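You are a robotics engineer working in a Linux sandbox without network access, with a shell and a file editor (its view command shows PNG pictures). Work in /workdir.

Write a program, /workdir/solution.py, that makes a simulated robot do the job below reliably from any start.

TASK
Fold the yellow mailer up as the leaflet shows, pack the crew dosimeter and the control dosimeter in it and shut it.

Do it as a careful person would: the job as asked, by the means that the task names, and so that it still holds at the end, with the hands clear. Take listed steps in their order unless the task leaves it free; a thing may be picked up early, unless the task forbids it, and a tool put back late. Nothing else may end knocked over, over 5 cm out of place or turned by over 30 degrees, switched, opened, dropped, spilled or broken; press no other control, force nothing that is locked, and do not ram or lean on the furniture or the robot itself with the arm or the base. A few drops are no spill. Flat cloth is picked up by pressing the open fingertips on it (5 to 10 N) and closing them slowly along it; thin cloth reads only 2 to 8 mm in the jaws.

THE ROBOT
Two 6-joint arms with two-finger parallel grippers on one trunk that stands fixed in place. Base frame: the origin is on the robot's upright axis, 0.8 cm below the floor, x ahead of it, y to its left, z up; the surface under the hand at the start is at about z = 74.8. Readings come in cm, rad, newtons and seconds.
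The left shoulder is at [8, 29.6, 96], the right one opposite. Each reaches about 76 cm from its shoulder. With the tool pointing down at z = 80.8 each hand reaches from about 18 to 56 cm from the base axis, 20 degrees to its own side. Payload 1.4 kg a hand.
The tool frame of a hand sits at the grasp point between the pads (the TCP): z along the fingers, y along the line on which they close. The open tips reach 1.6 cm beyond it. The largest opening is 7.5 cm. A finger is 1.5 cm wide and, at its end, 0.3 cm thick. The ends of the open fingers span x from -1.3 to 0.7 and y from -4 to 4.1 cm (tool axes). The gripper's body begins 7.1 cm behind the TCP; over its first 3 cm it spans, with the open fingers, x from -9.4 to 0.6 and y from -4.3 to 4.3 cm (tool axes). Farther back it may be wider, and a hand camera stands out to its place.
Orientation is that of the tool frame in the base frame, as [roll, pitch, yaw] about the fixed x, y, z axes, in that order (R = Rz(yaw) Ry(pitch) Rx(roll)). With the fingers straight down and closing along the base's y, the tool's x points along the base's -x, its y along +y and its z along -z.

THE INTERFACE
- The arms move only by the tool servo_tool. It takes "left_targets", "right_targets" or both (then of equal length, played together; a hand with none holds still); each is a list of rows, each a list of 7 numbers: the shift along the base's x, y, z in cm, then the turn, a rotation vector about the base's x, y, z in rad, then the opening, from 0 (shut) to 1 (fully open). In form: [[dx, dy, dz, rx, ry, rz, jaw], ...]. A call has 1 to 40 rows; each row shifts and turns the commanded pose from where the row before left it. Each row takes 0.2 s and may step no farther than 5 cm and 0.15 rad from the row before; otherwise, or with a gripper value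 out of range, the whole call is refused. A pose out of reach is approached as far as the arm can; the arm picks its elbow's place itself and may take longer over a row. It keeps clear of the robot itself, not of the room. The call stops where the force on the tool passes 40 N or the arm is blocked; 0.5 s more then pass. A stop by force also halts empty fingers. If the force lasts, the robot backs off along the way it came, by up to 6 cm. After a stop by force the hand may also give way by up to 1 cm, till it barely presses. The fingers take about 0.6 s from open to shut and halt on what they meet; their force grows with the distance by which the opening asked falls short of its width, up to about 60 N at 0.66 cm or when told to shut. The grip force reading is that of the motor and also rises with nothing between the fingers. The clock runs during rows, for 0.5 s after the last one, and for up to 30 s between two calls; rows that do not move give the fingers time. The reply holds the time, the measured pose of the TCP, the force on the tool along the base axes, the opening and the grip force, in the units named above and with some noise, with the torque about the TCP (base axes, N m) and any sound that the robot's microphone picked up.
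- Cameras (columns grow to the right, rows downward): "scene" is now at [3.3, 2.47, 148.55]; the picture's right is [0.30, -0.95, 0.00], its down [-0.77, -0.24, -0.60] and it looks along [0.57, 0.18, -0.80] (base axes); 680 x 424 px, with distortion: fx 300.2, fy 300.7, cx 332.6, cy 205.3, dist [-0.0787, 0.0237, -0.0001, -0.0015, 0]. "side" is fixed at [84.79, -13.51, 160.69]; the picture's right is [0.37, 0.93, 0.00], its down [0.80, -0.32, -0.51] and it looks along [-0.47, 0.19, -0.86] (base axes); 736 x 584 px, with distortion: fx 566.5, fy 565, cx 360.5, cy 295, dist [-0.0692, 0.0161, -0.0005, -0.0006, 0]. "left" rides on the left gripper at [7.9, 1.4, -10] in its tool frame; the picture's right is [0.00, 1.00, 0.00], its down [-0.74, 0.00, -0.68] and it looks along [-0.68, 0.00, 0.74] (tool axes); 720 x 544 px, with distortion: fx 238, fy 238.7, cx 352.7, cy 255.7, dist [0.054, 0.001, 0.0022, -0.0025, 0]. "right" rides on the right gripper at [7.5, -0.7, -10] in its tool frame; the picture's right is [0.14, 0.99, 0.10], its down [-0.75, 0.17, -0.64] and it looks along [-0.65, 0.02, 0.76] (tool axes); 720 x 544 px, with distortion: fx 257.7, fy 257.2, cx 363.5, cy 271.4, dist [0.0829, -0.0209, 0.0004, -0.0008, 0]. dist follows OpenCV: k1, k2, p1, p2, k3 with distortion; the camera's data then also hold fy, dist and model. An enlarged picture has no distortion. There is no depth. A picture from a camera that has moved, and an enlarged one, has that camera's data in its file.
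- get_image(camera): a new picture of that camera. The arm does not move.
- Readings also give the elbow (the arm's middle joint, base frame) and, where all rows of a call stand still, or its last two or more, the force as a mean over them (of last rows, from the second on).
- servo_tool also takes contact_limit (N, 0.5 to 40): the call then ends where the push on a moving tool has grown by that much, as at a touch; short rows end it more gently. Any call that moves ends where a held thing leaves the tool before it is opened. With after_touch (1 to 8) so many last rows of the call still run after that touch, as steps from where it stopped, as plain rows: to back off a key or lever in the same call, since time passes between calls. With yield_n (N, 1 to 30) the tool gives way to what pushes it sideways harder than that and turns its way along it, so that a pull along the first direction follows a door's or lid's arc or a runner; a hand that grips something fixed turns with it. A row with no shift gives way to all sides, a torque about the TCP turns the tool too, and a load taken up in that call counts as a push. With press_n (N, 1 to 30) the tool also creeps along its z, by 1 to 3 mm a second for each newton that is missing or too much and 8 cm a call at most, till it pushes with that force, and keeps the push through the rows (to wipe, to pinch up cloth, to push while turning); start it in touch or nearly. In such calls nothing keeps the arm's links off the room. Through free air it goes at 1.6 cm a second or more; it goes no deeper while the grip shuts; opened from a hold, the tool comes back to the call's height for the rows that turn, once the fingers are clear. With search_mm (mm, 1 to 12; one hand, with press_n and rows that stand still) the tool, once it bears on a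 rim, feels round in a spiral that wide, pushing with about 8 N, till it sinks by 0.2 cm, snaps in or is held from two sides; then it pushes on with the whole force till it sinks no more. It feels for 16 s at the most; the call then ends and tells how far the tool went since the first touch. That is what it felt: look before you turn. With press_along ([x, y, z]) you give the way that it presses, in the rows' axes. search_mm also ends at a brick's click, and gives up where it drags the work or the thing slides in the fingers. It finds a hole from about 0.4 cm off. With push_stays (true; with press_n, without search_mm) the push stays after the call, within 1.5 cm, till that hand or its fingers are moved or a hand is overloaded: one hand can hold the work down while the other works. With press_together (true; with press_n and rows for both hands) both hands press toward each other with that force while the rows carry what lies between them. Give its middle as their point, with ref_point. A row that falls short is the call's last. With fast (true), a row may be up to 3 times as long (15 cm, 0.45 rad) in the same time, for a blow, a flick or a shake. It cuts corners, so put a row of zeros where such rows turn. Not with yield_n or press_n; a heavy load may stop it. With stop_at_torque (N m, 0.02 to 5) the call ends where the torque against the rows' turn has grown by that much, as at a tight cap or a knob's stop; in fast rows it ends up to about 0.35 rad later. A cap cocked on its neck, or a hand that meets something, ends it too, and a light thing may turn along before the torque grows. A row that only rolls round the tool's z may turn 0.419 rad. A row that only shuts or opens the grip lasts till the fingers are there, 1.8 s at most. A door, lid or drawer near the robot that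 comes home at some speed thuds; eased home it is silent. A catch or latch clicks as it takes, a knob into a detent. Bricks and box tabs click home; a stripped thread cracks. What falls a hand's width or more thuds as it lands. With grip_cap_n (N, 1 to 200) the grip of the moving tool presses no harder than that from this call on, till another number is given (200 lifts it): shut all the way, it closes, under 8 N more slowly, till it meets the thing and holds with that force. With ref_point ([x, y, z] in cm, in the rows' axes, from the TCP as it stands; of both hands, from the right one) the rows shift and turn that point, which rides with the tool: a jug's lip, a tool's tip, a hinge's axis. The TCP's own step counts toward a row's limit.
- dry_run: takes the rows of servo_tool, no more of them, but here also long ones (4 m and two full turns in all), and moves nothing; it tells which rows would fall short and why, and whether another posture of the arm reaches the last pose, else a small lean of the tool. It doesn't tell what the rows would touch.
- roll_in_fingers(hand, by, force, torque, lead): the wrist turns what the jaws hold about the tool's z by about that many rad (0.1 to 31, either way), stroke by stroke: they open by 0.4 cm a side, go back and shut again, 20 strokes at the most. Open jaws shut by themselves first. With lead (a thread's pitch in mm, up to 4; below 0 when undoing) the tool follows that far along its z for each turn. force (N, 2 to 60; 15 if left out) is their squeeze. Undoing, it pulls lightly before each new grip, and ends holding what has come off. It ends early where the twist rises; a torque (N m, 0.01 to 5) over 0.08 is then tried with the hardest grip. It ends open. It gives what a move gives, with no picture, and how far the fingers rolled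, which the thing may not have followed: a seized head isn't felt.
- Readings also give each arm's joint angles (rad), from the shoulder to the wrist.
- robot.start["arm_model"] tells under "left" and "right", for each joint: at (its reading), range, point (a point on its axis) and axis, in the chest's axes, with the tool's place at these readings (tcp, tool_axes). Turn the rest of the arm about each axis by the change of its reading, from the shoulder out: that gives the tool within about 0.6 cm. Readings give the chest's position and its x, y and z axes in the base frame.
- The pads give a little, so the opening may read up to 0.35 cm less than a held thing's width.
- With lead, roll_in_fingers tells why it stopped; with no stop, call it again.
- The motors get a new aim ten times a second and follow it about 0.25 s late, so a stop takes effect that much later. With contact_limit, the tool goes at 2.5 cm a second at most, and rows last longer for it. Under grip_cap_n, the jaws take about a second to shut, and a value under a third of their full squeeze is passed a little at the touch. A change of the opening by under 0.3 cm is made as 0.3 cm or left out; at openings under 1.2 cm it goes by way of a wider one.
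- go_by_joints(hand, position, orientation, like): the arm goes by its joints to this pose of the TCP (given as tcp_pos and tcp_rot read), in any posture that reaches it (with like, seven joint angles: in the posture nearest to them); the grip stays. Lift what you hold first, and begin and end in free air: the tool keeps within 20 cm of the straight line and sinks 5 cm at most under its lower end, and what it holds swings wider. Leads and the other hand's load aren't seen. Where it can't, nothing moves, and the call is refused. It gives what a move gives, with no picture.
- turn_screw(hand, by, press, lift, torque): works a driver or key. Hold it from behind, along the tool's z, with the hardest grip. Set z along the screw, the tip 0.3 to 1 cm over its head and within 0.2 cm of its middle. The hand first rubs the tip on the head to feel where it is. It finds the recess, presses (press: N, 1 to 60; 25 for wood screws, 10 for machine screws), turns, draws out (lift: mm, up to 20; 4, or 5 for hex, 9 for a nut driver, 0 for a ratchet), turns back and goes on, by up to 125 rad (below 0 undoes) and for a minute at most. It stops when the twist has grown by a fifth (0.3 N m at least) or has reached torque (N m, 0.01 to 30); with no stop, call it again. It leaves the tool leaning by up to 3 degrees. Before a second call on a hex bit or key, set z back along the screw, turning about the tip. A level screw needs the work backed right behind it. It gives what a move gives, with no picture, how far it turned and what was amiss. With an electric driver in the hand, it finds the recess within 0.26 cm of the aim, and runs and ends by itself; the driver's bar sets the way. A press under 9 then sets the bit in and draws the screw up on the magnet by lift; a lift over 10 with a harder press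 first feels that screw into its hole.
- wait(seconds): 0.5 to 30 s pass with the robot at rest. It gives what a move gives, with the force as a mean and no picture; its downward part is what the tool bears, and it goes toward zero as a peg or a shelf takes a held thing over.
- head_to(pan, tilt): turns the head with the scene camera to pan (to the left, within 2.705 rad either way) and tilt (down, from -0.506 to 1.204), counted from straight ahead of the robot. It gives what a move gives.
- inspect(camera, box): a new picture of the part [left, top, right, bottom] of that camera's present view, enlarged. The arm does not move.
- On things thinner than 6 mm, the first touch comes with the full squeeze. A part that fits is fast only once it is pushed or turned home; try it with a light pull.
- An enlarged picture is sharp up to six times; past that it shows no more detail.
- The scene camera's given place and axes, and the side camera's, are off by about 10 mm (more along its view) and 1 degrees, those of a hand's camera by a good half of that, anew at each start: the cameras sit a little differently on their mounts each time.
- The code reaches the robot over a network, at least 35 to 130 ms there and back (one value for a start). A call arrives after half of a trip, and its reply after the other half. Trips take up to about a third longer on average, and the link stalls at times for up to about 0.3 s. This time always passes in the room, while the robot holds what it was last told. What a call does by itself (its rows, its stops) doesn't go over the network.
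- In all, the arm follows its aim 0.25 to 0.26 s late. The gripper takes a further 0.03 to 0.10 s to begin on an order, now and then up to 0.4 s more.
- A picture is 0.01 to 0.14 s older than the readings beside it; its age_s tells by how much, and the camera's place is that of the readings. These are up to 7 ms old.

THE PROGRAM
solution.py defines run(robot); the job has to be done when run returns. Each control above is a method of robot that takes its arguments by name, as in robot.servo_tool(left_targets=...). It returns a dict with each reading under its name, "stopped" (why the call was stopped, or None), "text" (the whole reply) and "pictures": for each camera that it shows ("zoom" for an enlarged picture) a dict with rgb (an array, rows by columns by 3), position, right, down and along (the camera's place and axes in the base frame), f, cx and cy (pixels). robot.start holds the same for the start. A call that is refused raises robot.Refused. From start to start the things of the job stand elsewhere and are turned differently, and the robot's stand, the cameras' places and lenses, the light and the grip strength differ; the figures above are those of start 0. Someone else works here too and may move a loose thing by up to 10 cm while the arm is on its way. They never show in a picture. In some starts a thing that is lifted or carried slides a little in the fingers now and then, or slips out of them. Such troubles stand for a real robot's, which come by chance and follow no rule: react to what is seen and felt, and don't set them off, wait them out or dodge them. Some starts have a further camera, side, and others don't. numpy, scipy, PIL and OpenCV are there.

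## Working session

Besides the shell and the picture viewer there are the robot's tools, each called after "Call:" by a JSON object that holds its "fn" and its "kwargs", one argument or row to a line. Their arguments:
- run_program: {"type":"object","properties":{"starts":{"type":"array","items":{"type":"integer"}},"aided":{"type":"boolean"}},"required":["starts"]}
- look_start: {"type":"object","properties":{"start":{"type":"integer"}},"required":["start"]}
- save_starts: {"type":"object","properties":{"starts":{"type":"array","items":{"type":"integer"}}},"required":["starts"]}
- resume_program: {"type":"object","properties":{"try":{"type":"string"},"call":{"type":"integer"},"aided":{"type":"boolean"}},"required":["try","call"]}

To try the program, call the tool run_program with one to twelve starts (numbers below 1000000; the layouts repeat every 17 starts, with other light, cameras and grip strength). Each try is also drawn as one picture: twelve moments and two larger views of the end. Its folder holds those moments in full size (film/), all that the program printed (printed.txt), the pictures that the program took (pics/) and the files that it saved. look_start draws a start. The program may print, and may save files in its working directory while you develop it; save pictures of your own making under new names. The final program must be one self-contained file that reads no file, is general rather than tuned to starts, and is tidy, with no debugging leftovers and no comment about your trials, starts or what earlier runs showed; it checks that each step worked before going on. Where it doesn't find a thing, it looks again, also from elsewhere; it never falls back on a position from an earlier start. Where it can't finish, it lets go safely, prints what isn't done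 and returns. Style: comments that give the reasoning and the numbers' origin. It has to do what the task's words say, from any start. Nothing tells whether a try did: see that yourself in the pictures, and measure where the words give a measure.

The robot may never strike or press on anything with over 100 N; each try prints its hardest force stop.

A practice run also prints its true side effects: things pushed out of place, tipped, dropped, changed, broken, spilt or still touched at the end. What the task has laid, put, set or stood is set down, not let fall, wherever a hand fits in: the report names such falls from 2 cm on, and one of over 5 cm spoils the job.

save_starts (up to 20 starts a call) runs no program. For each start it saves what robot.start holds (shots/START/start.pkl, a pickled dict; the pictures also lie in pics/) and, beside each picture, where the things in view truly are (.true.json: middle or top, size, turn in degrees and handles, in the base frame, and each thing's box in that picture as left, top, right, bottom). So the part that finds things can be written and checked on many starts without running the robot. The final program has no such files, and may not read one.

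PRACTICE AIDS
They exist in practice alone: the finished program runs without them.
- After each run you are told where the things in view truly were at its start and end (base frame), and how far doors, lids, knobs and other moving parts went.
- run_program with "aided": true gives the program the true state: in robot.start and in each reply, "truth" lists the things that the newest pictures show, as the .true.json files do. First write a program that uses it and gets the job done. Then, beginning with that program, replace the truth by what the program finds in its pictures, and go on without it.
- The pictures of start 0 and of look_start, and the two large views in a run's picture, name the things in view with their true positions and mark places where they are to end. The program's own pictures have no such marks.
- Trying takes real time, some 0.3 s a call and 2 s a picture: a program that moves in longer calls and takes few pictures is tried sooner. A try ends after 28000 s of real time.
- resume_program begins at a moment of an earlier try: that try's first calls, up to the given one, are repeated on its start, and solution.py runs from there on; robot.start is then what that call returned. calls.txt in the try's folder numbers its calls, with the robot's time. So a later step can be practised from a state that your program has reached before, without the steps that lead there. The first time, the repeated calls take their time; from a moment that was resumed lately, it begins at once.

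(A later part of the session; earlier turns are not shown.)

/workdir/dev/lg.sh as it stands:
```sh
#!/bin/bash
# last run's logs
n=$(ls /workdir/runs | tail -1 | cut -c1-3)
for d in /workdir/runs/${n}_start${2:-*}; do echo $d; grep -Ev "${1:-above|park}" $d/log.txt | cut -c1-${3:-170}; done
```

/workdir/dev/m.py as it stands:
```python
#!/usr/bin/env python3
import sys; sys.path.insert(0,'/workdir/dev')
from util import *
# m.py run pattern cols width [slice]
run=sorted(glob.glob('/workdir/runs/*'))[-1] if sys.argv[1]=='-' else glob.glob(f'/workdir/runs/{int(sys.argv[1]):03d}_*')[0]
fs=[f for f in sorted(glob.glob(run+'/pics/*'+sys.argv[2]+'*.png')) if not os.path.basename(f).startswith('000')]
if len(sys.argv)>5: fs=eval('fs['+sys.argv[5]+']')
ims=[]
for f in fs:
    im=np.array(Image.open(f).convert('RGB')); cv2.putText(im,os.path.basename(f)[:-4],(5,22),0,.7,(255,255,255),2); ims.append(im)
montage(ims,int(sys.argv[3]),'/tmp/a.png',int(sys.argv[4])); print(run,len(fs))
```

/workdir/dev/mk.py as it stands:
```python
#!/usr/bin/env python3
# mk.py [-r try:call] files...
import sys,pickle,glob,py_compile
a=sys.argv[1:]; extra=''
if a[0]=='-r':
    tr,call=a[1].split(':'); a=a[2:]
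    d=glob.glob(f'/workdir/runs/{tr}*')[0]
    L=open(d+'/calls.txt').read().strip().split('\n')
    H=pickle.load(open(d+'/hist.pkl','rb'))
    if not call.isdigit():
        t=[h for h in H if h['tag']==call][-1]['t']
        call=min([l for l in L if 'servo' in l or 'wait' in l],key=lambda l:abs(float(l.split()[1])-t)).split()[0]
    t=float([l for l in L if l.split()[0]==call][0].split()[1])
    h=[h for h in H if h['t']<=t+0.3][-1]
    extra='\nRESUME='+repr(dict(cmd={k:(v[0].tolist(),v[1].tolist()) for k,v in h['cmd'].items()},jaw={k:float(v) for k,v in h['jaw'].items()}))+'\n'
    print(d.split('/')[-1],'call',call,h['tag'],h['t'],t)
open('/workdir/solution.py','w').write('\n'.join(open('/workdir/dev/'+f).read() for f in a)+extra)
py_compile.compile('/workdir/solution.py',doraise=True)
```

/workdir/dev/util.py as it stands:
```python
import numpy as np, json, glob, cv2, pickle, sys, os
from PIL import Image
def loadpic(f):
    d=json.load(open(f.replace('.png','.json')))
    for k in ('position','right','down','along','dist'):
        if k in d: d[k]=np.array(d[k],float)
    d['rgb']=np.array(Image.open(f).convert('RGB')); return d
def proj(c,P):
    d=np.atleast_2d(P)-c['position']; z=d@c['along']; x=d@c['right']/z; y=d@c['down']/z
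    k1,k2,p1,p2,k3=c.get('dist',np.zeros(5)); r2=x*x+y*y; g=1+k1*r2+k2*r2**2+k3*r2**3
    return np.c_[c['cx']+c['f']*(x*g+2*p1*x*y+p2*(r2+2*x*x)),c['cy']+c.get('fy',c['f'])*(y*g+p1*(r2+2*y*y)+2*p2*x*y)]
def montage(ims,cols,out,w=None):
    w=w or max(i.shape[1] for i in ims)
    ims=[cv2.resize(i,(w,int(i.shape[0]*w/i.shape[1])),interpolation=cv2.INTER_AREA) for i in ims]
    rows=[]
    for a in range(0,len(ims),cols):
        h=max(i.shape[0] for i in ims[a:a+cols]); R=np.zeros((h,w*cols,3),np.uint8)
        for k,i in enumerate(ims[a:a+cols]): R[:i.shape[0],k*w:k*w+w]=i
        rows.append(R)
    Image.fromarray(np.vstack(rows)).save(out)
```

Call:
{"fn": "run_program", "kwargs": {
  "starts": [2],
  "aided": true
}}

```text
start 2: the program ran to its end; ended at 79 s after 57 calls; force stops 0; side effects: cm box is still touched; picture: runs/027_start2/film.png
truly, at the start (base frame, cm): yellow mailer middle [41.5, 1.8, 74.5], turned -86.0 degrees; crew dosimeter middle [55.3, 28.2, 75.4], turned -135.0 degrees; yellow mailer inside top [42.0, 1.9, 74.6], turned -86.0 degrees; control dosimeter middle [35.5, -31.3, 75.4], turned 84.0 degrees; yellow mailer right front ear middle [33.3, -9.5, 74.5], turned to -0.0 degrees (shut 90.0, open 0.0); yellow mailer right wall top middle [42.4, -11.8, 74.5], turned to 0.0 degrees (shut 90.0, open 0.0); yellow mailer right outer wall middle [42.2, -9.0, 74.5], turned to 0.0 degrees (shut 90.0, open 0.0); yellow mailer right inner wall middle [42.6, -14.6, 74.5], turned to 0.0 degrees (shut 90.0, open 0.0); yellow mailer front wall middle [32.5, 1.3, 74.5], turned to 0.0 degrees (shut 90.0, open 0.0); yellow mailer right back ear middle [51.1, -8.4, 74.5], turned to 0.0 degrees (shut 90.0, open 0.0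); yellow mailer left front ear middle [32.0, 12.0, 74.5], turned to -0.0 degrees (shut 90.0, open 0.0); yellow mailer back wall middle [50.6, 2.4, 74.5], turned to -0.0 degrees (shut 90.0, open 0.0); yellow mailer left outer wall middle [40.8, 12.6, 74.5], turned to 0.0 degrees (shut 90.0, open 0.0); yellow mailer left wall top middle [40.7, 15.5, 74.5], turned to 0.0 degrees (shut 90.0, open 0.0); yellow mailer right lid wing middle [60.4, -6.3, 74.5], turned to 0.0 degrees (shut 90.0, open 0.0); yellow mailer left back ear middle [49.7, 13.2, 74.5], turned to 0.0 degrees (shut 90.0, open 0.0)
truly, at the end (base frame, cm): yellow mailer middle [39.4, -13.5, 74.5], turned -69.0 degrees; crew dosimeter middle [55.3, 28.2, 75.4], turned -135.0 degrees; yellow mailer inside top [39.8, -13.3, 74.6], turned -69.0 degrees; control dosimeter middle [35.2, -34.4, 75.4], turned 87.0 degrees; yellow mailer left outer wall middle [35.5, -3.4, 74.5], turned to 0.0 degrees (shut 90.0, open 0.0); yellow mailer right back ear middle [51.6, -20.4, 74.5], turned to 0.0 degrees (shut 90.0, open 0.0); yellow mailer right outer wall middle [43.2, -23.6, 74.5], turned to 0.0 degrees (shut 90.0, open 0.0); yellow mailer left front ear middle [27.2, -6.6, 74.5], turned to 0.0 degrees (shut 90.0, open 0.0); yellow mailer front wall middle [31.0, -16.7, 74.5], turned to 0.0 degrees (shut 90.0, open 0.0); yellow mailer left wall top middle [34.5, -0.7, 74.5], turned to 0.2 degrees (shut 90.0, open 0.0); yellow mailer right wall top middle [44.3, -26.2, 74.5], turned to 0.3 degrees (shut 90.0, open 0.0); yellow mailer back wall middle [47.9, -10.2, 74.5], turned to -0.0 degrees (shut 90.0, open 0.0); yellow mailer left inner wall middle [33.5, 1.9, 74.6], turned to -0.0 degrees (shut 90.0,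 open 0.0); yellow mailer right inner wall middle [45.2, -28.8, 74.6], turned to -0.0 degrees (shut 90.0, open 0.0); yellow mailer left back ear middle [43.9, -0.2, 74.5], turned to 0.0 degrees (shut 90.0, open 0.0); yellow mailer right lid wing middle [59.8, -15.7, 74.5], turned to 0.0 degrees (shut 90.0, open 0.0)
truly, parts that move: yellow mailer right front ear turns from 90 (shut) to 0 (open) degrees: -0 at the start, -0 to 0.1 on the way, 0.1 at the end; yellow mailer right wall top turns from 90 (shut) to 0 (open) degrees: 0 at the start, 0 to 0.3 on the way, 0.3 at the end; yellow mailer right outer wall turns from 90 (shut) to 0 (open) degrees: 0 at the start, 0 to 0 on the way, 0 at the end; yellow mailer right inner wall turns from 90 (shut) to 0 (open) degrees: 0 at the start, 0 to 0 on the way, -0 at the end; yellow mailer front wall turns from 90 (shut) to 0 (open) degrees: 0 at the start, 0 to 0 on the way, 0 at the end; yellow mailer right back ear turns from 90 (shut) to 0 (open) degrees: 0 at the start, 0 to 0 on the way, 0 at the end; yellow mailer left front ear turns from 90 (shut) to 0 (open) degrees: -0 at the start, -0 to -0 on the way, 0 at the end; yellow mailer back wall turns from 90 (shut) to 0 (open) degrees: -0 at the start, -0 to -0 on the way, -0 at the end
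rm would meet the other arm; short by 0.6 cm and 0.017 rad)']
STOPPED edge off ['left hand out of reach, approached as far as the arm can: row 1 (row 1: the arm would meet the other arm; short by 1.2 cm and 0.105 rad)']
IK! round wall left 13 18 -0.4773248103206904 [ 1.4  1.4  2.1 -2.   3.  -1.6]
STOPPED round wall ['left hand out of reach, approached as far as the arm can: row 1 (row 1: the arm would meet the other arm; short by 0.5 cm and 0.122 rad)']
IK! pinch left 13 14 -0.43923926046940354 [ 1.3  1.4  2.1 -2.   2.8 -1.6]
STOPPED pinch ['left hand out of reach, approached as far as the arm can: row 1 (row 1: the arm would meet the other arm; short by 0.5 cm and 0.122 rad)']
STOPPED page ['left hand out of reach, approached as far as the arm can: row 1 (row 1: the arm would meet the other arm; short by 0.4 cm and 0.122 rad)']
STOPPED page back ['left hand out of reach, approached as far as the arm can: row 1 (row 1: the arm would meet the other arm; short by 1.5 cm and 0.052 rad)']
STOPPED let go ['left hand out of reach, approached as far as the arm can: row 1 (row 1: the arm would meet the other arm; short by 0.5 cm and 0.105 rad)']
IK! unhold right 2 11 -1 None
IK! beside right 3 15 -1 None
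STOPPED beside ['right hand out of reach, approached as far as the arm can: row 4 (row 4: joint 4 at its end (1 is at the shoulder); short by 0.5 cm and 0.052 rad)']
IK! under right 0 10 -1 None
STOPPED under ['right hand out of reach, approached as far as the arm can: row 1 (row 1: joint 4 at its end (1 is at the shoulder); short by 0.5 cm and 0.105 rad)']
IK! 90 right 0 17 -1 None
STOPPED 90 ['right hand out of reach, approached as far as the arm can: row 1 (row 1: joint 4 at its end (1 is at the shoulder); short by 0.4 cm and 0.105 rad)']
IK! 128 right 0 12 -1 None
STOPPED 128 ['right hand out of reach, approached as far as the arm can: row 1 (row 1: joint 4 at its end (1 is at the shoulder); short by 0.2 cm and 0.052 rad)']
STOPPED unhold ["left hand out of reach, approached as far as the arm can: row 3 (row 3: the arm would meet the robot's body; short by 1.2 cm and 0.017 rad)"]
IK! released right 9 11 -1 None
STOPPED released ['right hand out of reach, approached as far as the arm can: row 9 (row 9: joint 4 at its end (1 is at the shoulder); short by 0.4 cm and 0.035 rad)']
IK! out right 0 5 -1 None
STOPPED out ['right hand out of reach, approached as far as the arm can: row 1 (row 1: joint 4 at its end (1 is at the shoulder); short by 2.5 cm and 0.0 rad)']
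```

```bash
cd /workdir && dev/lg.sh 'above|park|slid'; dev/m.py - zoom 4 360
```

```text
/workdir/runs/027_start2
   tips [0.  0.1 0.2] [0.  0.1 0.2]
11.9 placed | l e[-0.1  0.2  0. ] F[ 1. -0. -0.] g0.0 | r e[-0.3  0.  -0.5] F[-2. -1. -1.] g0.0 :: [42.9, 0.5, 74.5] -90/0 
20.6 hold | r e[3.8 2.8 6.9] F[ 1.  1. 16.] g0.0 :: [43.0, 0.6, 74.5] -90/0 
23.9 edge push | l e[0. 0. 0.] F[-1. -0.  0.] g0.0 left hand out of reach, approached as far as the arm can: row 1 (row 1: the arm would meet :: [43.0, 0.6, 74.5] -90/0 
   contact [ 3.8 -0.4  7.2]
29.1 edge up | l e[-2.6  0.2 -2.4] F[-0.  0.  0.] g0.0 :: [43.0, 0.6, 74.5] -90/0 
30.5 edge off | l e[0. 0. 0.] F[ 1. -1.  1.] g0.0 left hand out of reach, approached as far as the arm can: row 4 (row 4: the arm would meet :: [43.0, 0.6, 74.5] -90/0 
33.2 edge push | l e[0. 0. 0.] F[-0.  0. -1.] g4.0 left hand out of reach, approached as far as the arm can: row 1 (row 1: the arm would meet :: [43.0, 0.6, 74.5] -90/0 
   contact [ 1.1 -4.7  4.2]
34.4 edge up | l e[0. 0. 0.] F[-0.  1. -0.] g4.0 left hand out of reach, approached as far as the arm can: row 3 (row 3: the arm would meet :: [43.0, 0.6, 74.5] -90/0 
35.5 edge off | l e[0. 0. 0.] F[-0.  0. -0.] g4.0 left hand out of reach, approached as far as the arm can: row 3 (row 3: the arm would meet :: [43.0, 0.6, 74.5] -90/0 
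37.7 edge push | l e[0. 0. 0.] F[ 0. -1. -0.] g0.0 left hand out of reach, approached as far as the arm can: row 1 (row 1: the arm would meet :: [43.0, 0.6, 74.5] -90/0 
   contact [ 1.6 -2.7  4.8]
38.5 edge up | l e[0. 0. 0.] F[ 1. -0.  1.] g0.0 left hand out of reach, approached as far as the arm can: row 1 (row 1: the arm would meet :: [43.0, 0.6, 74.5] -90/0 
39.3 edge off | l e[0. 0. 0.] F[-0.  0.  0.] g0.0 left hand out of reach, approached as far as the arm can: row 1 (row 1: the arm would meet :: [43.0, 0.6, 74.5] -90/0 
41.9 edge push | l e[0. 0. 0.] F[ 0.  1. -0.] g5.0 left hand out of reach, approached as far as the arm can: row 1 (row 1: the arm would meet :: [43.0, 0.6, 74.5] -90/0 
   contact [ 0.8 -5.   5.1]
45.1 edge up | l e[0. 0. 0.] F[ 0.  1. -1.] g5.0 left hand out of reach, approached as far as the arm can: row 13 (row 13: the arm would me :: [43.0, 0.6, 74.5] -90/0 
45.9 edge off | l e[0. 0. 0.] F[-1. -0.  1.] g5.0 left hand out of reach, approached as far as the arm can: row 1 (row 1: the arm would meet :: [43.0, 0.6, 74.5] -90/0 
46.8 round wall | l e[0. 0. 0.] F[ 0. -0. -0.] g5.0 left hand out of reach, approached as far as the arm can: row 1 (row 1: the arm would meet :: [43.0, 0.6, 74.5] -90/0 
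48.5 pinch | l e[0. 0. 0.] F[-0.  2. -1.] g2.62 left hand out of reach, approached as far as the arm can: row 1 (row 1: the arm would meet :: [43.0, 0.6, 74.5] -90/0 
49.4 page | l e[0. 0. 0.] F[-1.  2.  0.] g1.39 left hand out of reach, approached as far as the arm can: row 1 (row 1: the arm would meet :: [43.0, 0.6, 74.5] -90/0 
50.3 page back | l e[0. 0. 0.] F[0. 0. 0.] g0.0 left hand out of reach, approached as far as the arm can: row 1 (row 1: the arm would meet :: [43.0, 0.6, 74.5] -90/0 
51.5 let go | l e[0. 0. 0.] F[1. 1. 0.] g0.41 left hand out of reach, approached as far as the arm can: row 1 (row 1: the arm would meet :: [43.0, 0.6, 74.5] -90/0 
54.3 unhold | r e[-4.  -2.8 -7.4] F[ 1.  1. -0.] g0.0 :: [39.1, -13.2, 74.5] -69/0 
63.4 hold | l e[ 3.9 -6.1  7.5] F[-2.  2. 15.] g0.0 :: [39.6, -13.7, 74.5] -69/0 
64.8 beside | r e[0. 0. 0.] F[4. 0. 0.] g0.0 right hand out of reach, approached as far as the arm can: row 4 (row 4: joint 4 at its en :: [39.6, -13.7, 74.5] -69/0 
65.6 under | r e[0. 0. 0.] F[ 3.  0. -1.] g0.0 right hand out of reach, approached as far as the arm can: row 1 (row 1: joint 4 at its en :: [39.6, -13.7, 74.5] -69/0 
66.5 90 | r e[0. 0. 0.] F[-1. -0.  0.] g0.0 right hand out of reach, approached as far as the arm can: row 1 (row 1: joint 4 at its en :: [39.6, -13.7, 74.5] -69/0 
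67.3 128 | r e[0. 0. 0.] F[ 1.  0. -1.] g0.0 right hand out of reach, approached as far as the arm can: row 1 (row 1: joint 4 at its en :: [39.6, -13.7, 74.5] -69/0 
68.6 unhold | l e[0. 0. 0.] F[ 4. -3.  5.] g0.0 left hand out of reach, approached as far as the arm can: row 3 (row 3: the arm would meet :: [39.4, -13.5, 74.5] -69/0 
71.3 172 | r e[-1.4 -0.2  0.5] F[ 4. -1. -1.] g0.0 :: [39.4, -13.5, 74.5] -69/0 
75.1 press | r e[-1.1  0.5  2.8] F[-1.  1.  5.] g0.0 :: [39.4, -13.5, 74.5] -69/0 
77.6 released | r e[0. 0. 0.] F[-3.  2.  0.] g0.0 right hand out of reach, approached as far as the arm can: row 9 (row 9: joint 4 at its en :: [39.4, -13.5, 74.5] -69/0 
78.4 out | r e[0. 0. 0.] F[ 1. -1. -0.] g0.0 right hand out of reach, approached as far as the arm can: row 1 (row 1: joint 4 at its en :: [39.4, -13.5, 74.5] -69/0 
/workdir/runs/027_start2 14
```

```bash
cd /workdir && ls . dev runs && cat mk.py && cat dev/base.py dev/kin.py dev/aid.py
```

```text
.:
__pycache__
dev
pics
runs
shots
solution.py
start0

dev:
aid.py
base.py
e1.py
e2.py
e3.py
e4.py
e5.py
e6.py
e7.py
feas.py
kin.py
lg.sh
m.py
mk.py
mk.sh
rect.py
steps.py
tips.py
util.py

runs:
002_start3
003_start3
004_start3
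005_start3
006_start2
007_start2
008_start2
009_start2
010_start2
011_start2
012_start2
013_start2
014_start2
015_start0
015_start1
015_start12
015_start2
015_start3
015_start7
016_start2
017_start2
018_start2
019_start2
019_start6
020_start2
021_start2
022_start2
023_start2
023_start5
024_start2
025_start2
026_start2
027_start2cat: mk.py: No such file or directory
```

```bash
cd /workdir && cat dev/steps.py dev/e4.py dev/lg.sh dev/m.py dev/feas.py
```

```text
def park(A,robot,b):
    A.go(left=([26,36,98],DOWN,0),right=([26,-36,98],DOWN,0),speed=22,tag='park')
    robot.head_to(pan=0.,tilt=1.05)
    b.getcams()
def spots(L,W,H):
    g=np.array([(x,y,0) for x in np.arange(-18,18.1,2) for y in np.arange(-10,26,2)],float); x=abs(g[:,0]); y=g[:,1]
    return g[((x<L/2-2.5)&(y>-W/2-H+2.5)&(y<1.5*W+H-1))|((abs(y)<W/2-2)&(x<L/2+H))]
def slide(A,b,xy,yaw,flat=True):
    for _ in range(5):
        b.update(); y0=np.degrees(np.arctan2(b.M[1,0],b.M[0,0])); d=(yaw-y0+180)%360-180
        if abs(d)<5 and np.linalg.norm(b.o[:2]-xy)<1.5: return
        n=max(1,int(np.ceil(abs(d)/62)))
        piv=np.array([0,6,0.]); c0=b.o+b.M@piv; c1=np.array([*xy,b.o[2]])+rot(Z,yaw)@piv
        ts=np.linspace(0,1,7); Ms=[rot(Z,y0+d/n*t) for t in ts]; os=[c0+(c1-c0)*t-M@piv for t,M in zip(ts,Ms)]
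        g=spots(b.L,b.W,b.H) if flat else np.array([[-b.L/2-3,0,0],[b.L/2+3,0,0]])
        P=np.array([o+g@M.T for o,M in zip(os,Ms)])
        ok=[np.minimum(P[...,0]-33,47-np.hypot(P[...,0]-6,P[...,1]-30*s)).min(0) for s in(1,-1)]
        sc=np.minimum(np.minimum(ok[0][:,None],ok[1][None]),((P[:,:,None,1]-P[:,None,:,1]).min(0)-14)*.7)
        i,k=np.unravel_index(sc.argmax(),sc.shape); say('slide',d,g[i],g[k],sc.max())
        pts=dict(left=P[:,i],right=P[:,k]); R=DOWN if flat else rot(Y,-30)@DOWN
        at=lambda h,m,z:(pts[h][m]+z*Z-1.6*R[:,2],R,0)
        A.go(**{h:[at(h,0,7),at(h,0,1)] for h in HANDS},speed=20,tag='slide above')
        dr={h:unit(pts[h][-1]-pts[h][-2]) for h in HANDS}
        A.go(**{h:[at(h,0,0.2),loaded(h,at(h,0,.15),-5*Z)]+[loaded(h,at(h,m,.15),-5*Z+2*unit(pts[h][m]-pts[h][m-1])) for m in range(1,7)] for h in HANDS},speed=7,tag='slid')
        say('   tips',*[A.pose(h)[0]-at(h,6,0)[0] for h in HANDS])
        A.go(**{h:[(A.pose(h)[0],R,0),(A.pose(h)[0]+7*Z,R,0)] for h in HANDS},speed=8,tag='slide up')
def hold(A,b,s,tip,force=12,**kw):
    h=HN[s]; t=np.array([*tip,0.])
    A.go(**{h:[b.at(s,t+[0,0,9],**kw),b.at(s,t+[0,0,1.5],**kw)]},tag='hold above')
    A.go(**{h:[b.at(s,t+.3*Z,**kw),loaded(h,b.at(s,t+.3*Z,**kw),-force*Z)]},speed=4,hold=2,tag='hold')
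    b.update(); b.held=(h,b.at(s,t+.3*Z,**kw))
def unhold(A,b,up=7,then=[]):
    h,(p,R,j)=b.held; p=A.pose(h)[0]
    A.go(**{h:[(p,R,j),(p+up*Z,R,j)]+then},speed=9,tag='unhold')
def tipm(A,b,s,finger):
    p,R=A.pose(HN[s]); t=p+1.6*R[:,2]+s*finger*A.last[HN[s]+'_finger_gap']/2*R[:,1]
    return (b.M.T@(t-b.o))*[s,1,1]
def bite(A,b,s,e,n,length,at,finger,gap,l0,l1,a0,a1,f0,f1):
    """at(tip,lean,gap); e = flat edge point; flap now at a0"""
    h=HN[s]; N=b.M@(n*[s,1,1]); e=e+length*(1-cosd(a0))*n
    A.go(**{h:[at(e-1.2*n+4*Z,l0,gap),at(e-1.2*n+1.2*Z,l0,gap)]},tag='edge above')
    A.go(**{h:[loaded(h,at(e-1.2*n,l0,gap),-3*Z),loaded(h,at(e+.8*n,l0,gap),-3*Z+3*N),loaded(h,at(e+.8*n,l0,gap),-2.5*Z+5*N)]},speed=4,turn=.2,tag='edge push')
    t=tipm(A,b,s,finger); say('   contact',(t-e).round(2))
    arc=lambda a:t+length*((cosd(a0)-cosd(a))*n+(sind(a)-sind(a0))*Z)
    A.go(**{h:[loaded(h,at(arc(a0+k*(a1-a0)),l0+k*(l1-l0),gap),(f0+k*(f1-f0))*N+1.5*Z) for k in np.linspace(0,1,6)]},speed=4,turn=.25,tag='edge up')
    A.go(**{h:[at(arc(a1),l1,gap),at(e-2*n+(length*sind(a1)+1)*Z,max(l1,10),gap)]},speed=8,tag='edge off')
    b.update()
def turned(b,pose,pivot,axis,deg):
    R=b.M@rot(axis,deg)@b.M.T; c=b.o+b.M@pivot
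    return c+R@(pose[0]-c),R@pose[1],pose[2]
def ang(A,n): return A.T[n]['now']
def front_up(A,b):
    L,W,H=b.L,b.W,b.H; s=-1
    hold(A,b,1,(-1,W/2+2.6),spin=-90,lean=20,force=15)
    at=lambda t,l,g,f=1:b.at(s,t,pitch=l,gap=g,spin=-90,finger=f)
    e=np.array([3.2,-W/2-H,0])
    for g,l0,l1 in ((0,-14,-26),(4,7,-20),(0,-22,-30)):
        bite(A,b,s,e,Y,H,at,1,g,l0,l1,0,28,4.5,3); b.snap()
        if ang(A,'front wall')>3: break
    bite(A,b,s,e,Y,H,at,1,5,15,25,ang(A,'front wall'),80,3,1); b.snap()
    F=ang(A,'front wall'); d=np.array([0,-cosd(F),sind(F)]); h0=np.array([3.8,-W/2,.1])
    A.go(left=[at(h0+(H+1.5)*d,90-F,3,0),at(h0+(H-2.3)*d,90-F,2.4,0)],speed=6,tag='round wall')
    g=at(h0+(H-2.3)*d,90-F,0,0)
    A.go(left=g,grip_cap_n=12,hold=5,tag='pinch'); b.snap()
    tp=lambda a:turned(b,g,[0,W/2,.1],-X,a)
    A.go(left=[tp(a) for a in range(10,81,10)],speed=8,tag='page'); b.snap()
    A.go(left=[tp(a) for a in (65,50,35,25)],speed=8,tag='page back')
    p,R,_=tp(25); A.go(left=[(p,R,.5),(p-5*R[:,2],R,.5)],tag='let go')
    unhold(A,b,3,[b.at(1,(L/2+3,W/2+2,9),spin=-90,lean=25)]); b.snap(); b.update()
def back_over(A,b):
    L,W,H=b.L,b.W,b.H
    hold(A,b,-1,(L/2-4,-W/2+2.5),lean=45,az=40,force=10)
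    B=ang(A,'back wall')
    def arc(a,lean,r=3.8,off=.6,u=L/2-2.5): return b.at(1,(u,W/2+r*cosd(a)+off*sind(a),.1+r*sind(a)-off*cosd(a)),lean=lean,az=8)
    A.go(right=[b.at(1,(L/2+9,W/2+7,7),lean=60,az=8),b.at(1,(L/2+7,W/2+7.5,1.5),lean=66,az=8)],tag='beside')
    A.go(right=[b.at(1,(L/2-2.5,W/2+7.5,1.5),lean=68,az=8)],speed=6,tag='under'); b.snap()
    A.go(right=[arc(42,75,6.3),arc(60,75,4.5),arc(75,72),arc(90,70)],speed=5,tag='90'); b.snap()
    A.go(right=[arc(110,65),arc(128,58)],speed=5,tag='128'); b.snap()
    unhold(A,b,1,[b.at(-1,(16,-W/2,4),lean=45,az=30)]); b.snap()
    A.go(right=[arc(150,50),arc(172,45)],speed=4,tag='172')
    A.go(right=loaded('right',arc(172,45,off=.3),-10*Z),speed=4,hold=10,tag='press'); b.snap()
    A.go(right=[arc(172,45),arc(140,55),arc(110,65),arc(80,70)],speed=5,tag='released')
    A.go(right=b.at(1,(L/2+10,W/2+2,5),lean=65,az=8),tag='out'); b.snap(('side','scene')); b.update()
def run(robot):
    A=Arms(robot); b=Box(A,5.2)
    park(A,robot,b)
    slide(A,b,(43,0),-90); A.go(left=([32,14,88],DOWN,0),right=([42,-14,88],DOWN,0),tag="placed")
    front_up(A,b)
    back_over(A,b)
#!/bin/bash
# last run's logs
n=$(ls /workdir/runs | tail -1 | cut -c1-3)
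for d in /workdir/runs/${n}_start${2:-*}; do echo $d; grep -Ev "${1:-above|park}" $d/log.txt | cut -c1-${3:-170}; done
#!/usr/bin/env python3
import sys; sys.path.insert(0,'/workdir/dev')
from util import *
# m.py run pattern cols width [slice]
run=sorted(glob.glob('/workdir/runs/*'))[-1] if sys.argv[1]=='-' else glob.glob(f'/workdir/runs/{int(sys.argv[1]):03d}_*')[0]
fs=[f for f in sorted(glob.glob(run+'/pics/*'+sys.argv[2]+'*.png')) if not os.path.basename(f).startswith('000')]
if len(sys.argv)>5: fs=eval('fs['+sys.argv[5]+']')
ims=[]
for f in fs:
    im=np.array(Image.open(f).convert('RGB')); cv2.putText(im,os.path.basename(f)[:-4],(5,22),0,.7,(255,255,255),2); ims.append(im)
montage(ims,int(sys.argv[3]),'/tmp/a.png',int(sys.argv[4])); print(run,len(fs))
for f in ('base','kin','aid'): exec(open(f'/workdir/dev/{f}.py').read())
np.set_printoptions(precision=2)
DIMS=[(18.8,12.9,5.7),(15.6,10.6,4.9)]
def marg(h,p,R):
    q=ik(h,p,R)
    if q is None: return -1
    m=np.minimum(q-LIM[:,0],LIM[:,1]-q); m[2]=min(m[2],q[2]-.6); return m.min()
def ev(fn,x0,y0,yaw):
    m=9
    for L,W,H in DIMS:
        b=Box.__new__(Box); b.L,b.W,b.H=L,W,H; b.M=rot(Z,yaw); b.o=np.array([x0,y0,74.])
        for s,tip,kw in fn(L,W,H):
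            p,R,_=b.at(s,tip,**kw); m=min(m,marg(HN[s],p,R))
    return m
def table(fns,poses):
    print(' '*16,*[f'{n:>8}' for n in fns])
    for P in poses: print(f'{str(P):16}',*[f'{ev(f,*P):8.2f}' for f in fns.values()])
```

```bash
cd /workdir && cat dev/mk.py && cat dev/base.py dev/kin.py dev/aid.py
```

```text
#!/usr/bin/env python3
# mk.py [-r try:call] files...
import sys,pickle,glob,py_compile
a=sys.argv[1:]; extra=''
if a[0]=='-r':
    tr,call=a[1].split(':'); a=a[2:]
    d=glob.glob(f'/workdir/runs/{tr}*')[0]
    L=open(d+'/calls.txt').read().strip().split('\n')
    H=pickle.load(open(d+'/hist.pkl','rb'))
    if not call.isdigit():
        t=[h for h in H if h['tag']==call][-1]['t']
        call=min([l for l in L if 'servo' in l or 'wait' in l],key=lambda l:abs(float(l.split()[1])-t)).split()[0]
    t=float([l for l in L if l.split()[0]==call][0].split()[1])
    h=[h for h in H if h['t']<=t+0.3][-1]
    extra='\nRESUME='+repr(dict(cmd={k:(v[0].tolist(),v[1].tolist()) for k,v in h['cmd'].items()},jaw={k:float(v) for k,v in h['jaw'].items()}))+'\n'
    print(d.split('/')[-1],'call',call,h['tag'],h['t'],t)
open('/workdir/solution.py','w').write('\n'.join(open('/workdir/dev/'+f).read() for f in a)+extra)
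py_compile.compile('/workdir/solution.py',doraise=True)
import numpy as np, json, time, cv2, pickle
from scipy.spatial.transform import Rotation as Rot
np.set_printoptions(precision=1, suppress=True, linewidth=200)
HANDS=('left','right')
def unit(v):
    v=np.asarray(v,float); return v/np.linalg.norm(v)
def rot(axis,deg): return Rot.from_rotvec(unit(axis)*np.radians(deg)).as_matrix()
X,Y,Z=np.eye(3)
DOWN=np.diag([-1.,1,-1])
R0=np.c_[-Y,-X,-Z]
def sind(a): return np.sin(np.radians(a))
def cosd(a): return np.cos(np.radians(a))
def frame(z,x):
    z=unit(z); x=unit(np.asarray(x,float)-z*np.dot(x,z)); return np.c_[x,np.cross(z,x),z]
RESUME=None
def say(*a):
    with open('log.txt','a') as f: print(*a,file=f)
class Arms:
    def __init__(s,robot):
        s.robot=robot; s.last=robot.start; s.hist=[]; s.T={}
        if 'left_tcp_pos' not in s.last: s.last=robot.wait(seconds=0.5)
        s.cmd={h:s.pose(h) for h in HANDS}
        s.jaw={h:min(1,max(0,s.last[h+'_finger_gap']/7.5)) for h in HANDS}
        if RESUME: s.cmd={h:(np.array(RESUME['cmd'][h][0]),np.array(RESUME['cmd'][h][1])) for h in HANDS}; s.jaw=RESUME['jaw']
        s.truth(robot.start)
    def pose(s,h):
        return np.array(s.last[h+'_tcp_pos'],float),Rot.from_euler('xyz',s.last[h+'_tcp_rot']).as_matrix()
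    def force(s,h): return np.array(s.last[h+'_contact_force'],float)
    def go(s,speed=15,turn=0.6,hold=0,tag='',**kw):
        paths={h:kw.pop(h) for h in HANDS if h in kw}
        paths={h:(p if isinstance(p,list) else [p]) for h,p in paths.items()}
        n=max(len(p) for p in paths.values())
        cur={h:(*s.cmd[h],s.jaw[h]) for h in paths}
        rows={h:[] for h in paths}; ends={h:[] for h in paths}
        for i in range(n):
            seg={}; k=1
            for h,p in paths.items():
                w=p[min(i,len(p)-1)]; w=tuple(w)+(None,)*(3-len(w))
                p0,R0,j0=cur[h]
                p1=p0 if w[0] is None else np.asarray(w[0],float); R1=R0 if w[1] is None else w[1]; j1=j0 if w[2] is None else w[2]
                rv=Rot.from_matrix(R1@R0.T).as_rotvec()
                k=max(k,int(np.ceil(np.linalg.norm(p1-p0)/(speed*.2)-1e-6)),int(np.ceil(np.linalg.norm(rv)/(turn*.2)-1e-6)),int(np.ceil(abs(j1-j0)/.3)))
                seg[h]=(p0,R0,j0,p1-p0,rv,j1); cur[h]=(p1,R1,j1)
            for h,(p0,R0,j0,d,rv,j1) in seg.items():
                for m in range(1,k+1):
                    j=j0+(j1-j0)*m/k
                    rows[h].append([*map(float,d/k),*map(float,rv/k),float(np.clip(j,0,1))])
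                    ends[h].append((p0+d*m/k,Rot.from_rotvec(rv*m/k).as_matrix()@R0,j))
        for h in paths:
            ms=[margin(h,e[0],e[1]) for e in ends[h]]; i=int(np.argmin(ms))
            if ms[i]<0.03: print('IK!',tag,h,i,len(ms),ms[i],ik(h,*ends[h][i][:2]))
            for _ in range(hold): rows[h].append([0.]*6+[rows[h][-1][6]]); ends[h].append(ends[h][-1])
        N=len(rows[h])
        for a in range(0,N,40):
            s.last=s.robot.servo_tool(**{h+'_targets':rows[h][a:a+40] for h in paths},**kw)
            for h in paths:
                e=ends[h][min(a+40,N)-1]; s.cmd[h]=e[:2]; s.jaw[h]=e[2]
            if s.last['stopped'] or 'out of reach' in s.last['text']:
                if 'contact_limit' not in kw: print('STOPPED',tag,s.extra())
                for h in HANDS: s.cmd[h]=s.pose(h)
                break
        s.log(tag,list(paths))
        return s.last['stopped']
    def extra(s):
        known=('t:','left_','right_','left joints','right joints','chest','head pan')
        return [l for l in s.last['text'].split('\n') if not l.startswith(known)]
    def log(s,tag,hs=HANDS):
        r=s.last; out=f"{r['t']:.1f} {tag}"; s.truth(r)
        for h in hs:
            p,R=s.pose(h)
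            out+=f" | {h[0]} e{p-s.cmd[h][0]} F{np.array(r[h+'_contact_force']).round(0)} g{r[h+'_finger_gap']}"
        say(out,*[e[:90] for e in s.extra()],'::',angs(r))
        s.hist.append(dict(tag=tag,cmd=dict(s.cmd),jaw=dict(s.jaw),**{k:v for k,v in r.items() if k!='pictures'}))
        pickle.dump(s.hist,open('hist.pkl','wb'))
    def truth(s,r):
        for t in r.get('truth',[]): s.T[t['name'].replace('yellow mailer ','')]=t
        return r
    def pic(s,cam,box=None):
        r=s.robot.get_image(camera=cam) if box is None else s.robot.inspect(camera=cam,box=[int(b) for b in box])
        s.truth(r)
        return r
LIM=np.array([[-2.583,3.019],[-1.536,2.059],[0.035,3.054],[-1.536,1.536],[0.035,3.107],[-2.059,2.059]])
def ik(h,p,R,pts=False):
    s=1 if h=='left' else -1
    x,y,z=R.T
    W=np.asarray(p,float)-4.4*x-16.63*z
    b=np.array([6,30*s,96.]); d=W-b
    az=np.arctan2(d[1],d[0]); e=np.array([np.cos(az),np.sin(az),0]); n=np.cross(Z,e)
    l=unit(z-n*(z@n)); J4=W-7.39*l
    r=(J4-b)@e-2.0; hh=J4[2]-96
    a,c=26.4,25.22; D=np.hypot(r,hh)
    if D>a+c or D<3: return None
    el=np.arctan2(hh,r)+np.arccos((a*a+D*D-c*c)/(2*a*D))
    fo=np.arctan2(hh-a*np.sin(el),r-a*np.cos(el))
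    q2=np.pi/2-el; q3=el-fo+0.240; q4=fo-np.arctan2(l[2],l@e)-0.240
    q4=(q4+np.pi)%(2*np.pi)-np.pi
    q5=np.pi/2+s*np.arcsin(z@n)
    x0=np.cross(n,l); q6=-s*np.arctan2(np.cross(x0,x)@z,x0@x)
    q=np.array([-s*az,q2,q3,q4,q5,q6])
    if pts: return q,[b+2*e,b+2*e+a*(np.cos(el)*e+np.sin(el)*Z),J4,W]
    return q
def margin(h,p,R):
    q=ik(h,p,R)
    if q is None: return -1
    return np.minimum(q-LIM[:,0],LIM[:,1]-q).min()
def fk(h,q):
    """pose and Jacobian (cm, rad)"""
    s=1 if h=='left' else -1
    az=-s*q[0]; e=np.array([np.cos(az),np.sin(az),0]); n=np.cross(Z,e)
    d=lambda a:np.cos(a)*e+np.sin(a)*Z
    b=np.array([6,30*s,96.]); J2=b+2*e
    el=np.pi/2-q[1]; J3=J2+26.4*d(el)
    fo=el-q[2]+.240; J4=J3+25.22*d(fo)
    l=d(fo-q[3]-.240); W=J4+7.39*l; x0=np.cross(n,l)
    t=s*(q[4]-np.pi/2); z=np.cos(t)*l+np.sin(t)*n
    x=np.cos(q[5])*x0-s*np.sin(q[5])*np.cross(z,x0)
    p=W+4.4*x+16.63*z
    ax=np.array([-s*Z,n,n,n,-s*x0,-s*z]); pts=np.array([b,J2,J3,J4,W,W])
    return p,np.c_[x,np.cross(z,x),z],np.r_[np.cross(ax,p-pts).T,ax.T]
KP=np.array([80,80,80,10,10,10.])
def loaded(h,pose,force):
    """command that makes the finger tips push with force (N) while they stay at pose"""
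    p,R,j=pose; q=ik(h,p,R)
    if q is None: return pose
    J=fk(h,q)[2]; f=np.asarray(force,float)/100
    return (*fk(h,q+J.T@np.r_[f,np.cross(1.6*R[:,2],f)]/KP)[:2],j)
SH={'front wall':'F','back wall':'B','lid':'lid','tuck flap':'tuck'}
for a in ('left','right'):
    for n,k in (('front ear','fe'),('back ear','be'),('outer wall','O'),('wall top','T'),('inner wall','I'),('lid wing','W')): SH[a+' '+n]=a[0]+k
def angs(r):
    T={t['name'].replace('yellow mailer ',''):t for t in r.get('truth',[])}
    m=T.get('yellow mailer')
    return (f"{m['centre']} {m['yaw']:.0f}/{m['tilt']} " if m else '')+' '.join(f"{SH[n]}={T[n]['now']:.0f}" for n in SH if n in T and abs(T[n]['now'])>1.5)
class Box:
    def __init__(b,A,H): b.A=A; b.H=H; b.update()
    def update(b):
        m=b.A.T['yellow mailer']; b.L,b.W=m['size'][:2]; b.o=np.array([*m['centre'][:2],m['foot_top_z'][0]]); b.M=rot(Z,m['yaw'])
    def at(b,s,tip,lean=0,az=0,pitch=0,gap=0,finger=0,spin=0):
        # tip=(u,y,z), u=s*x; finger +1 inner/upper, -1 outer/lower
        R=rot(Z,-s*az)@rot(Y,s*lean)@rot(X,pitch)@R0@rot(Z,s*spin)
        p=np.array([s*tip[0],tip[1],tip[2]])-1.6*R[:,2]-s*finger*gap/2*R[:,1]
        return b.o+b.M@p,b.M@R,gap/7.5
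    def snap(b,cams=('side',),size=26):
        for cam in cams:
            c=b.cams[cam]; d=b.o+6*Z-np.array(c['position']); z=d@c['along']; u=c['cx']+c['f']*(d@c['right'])/z; v=c['cy']+c['f']*(d@c['down'])/z
            hw=c['f']*size/z; h,w=c['shape']
            b.A.pic(cam,[max(0,u-hw),max(0,v-hw*.8),min(w,u+hw),min(h,v+hw*.8)])
    def getcams(b):
        b.cams={}
        for cam in ('side','scene'):
            c=dict(b.A.pic(cam)['pictures'][cam]); c['shape']=c.pop('rgb').shape[:2]; b.cams[cam]=c
HN={1:'right',-1:'left'}
```

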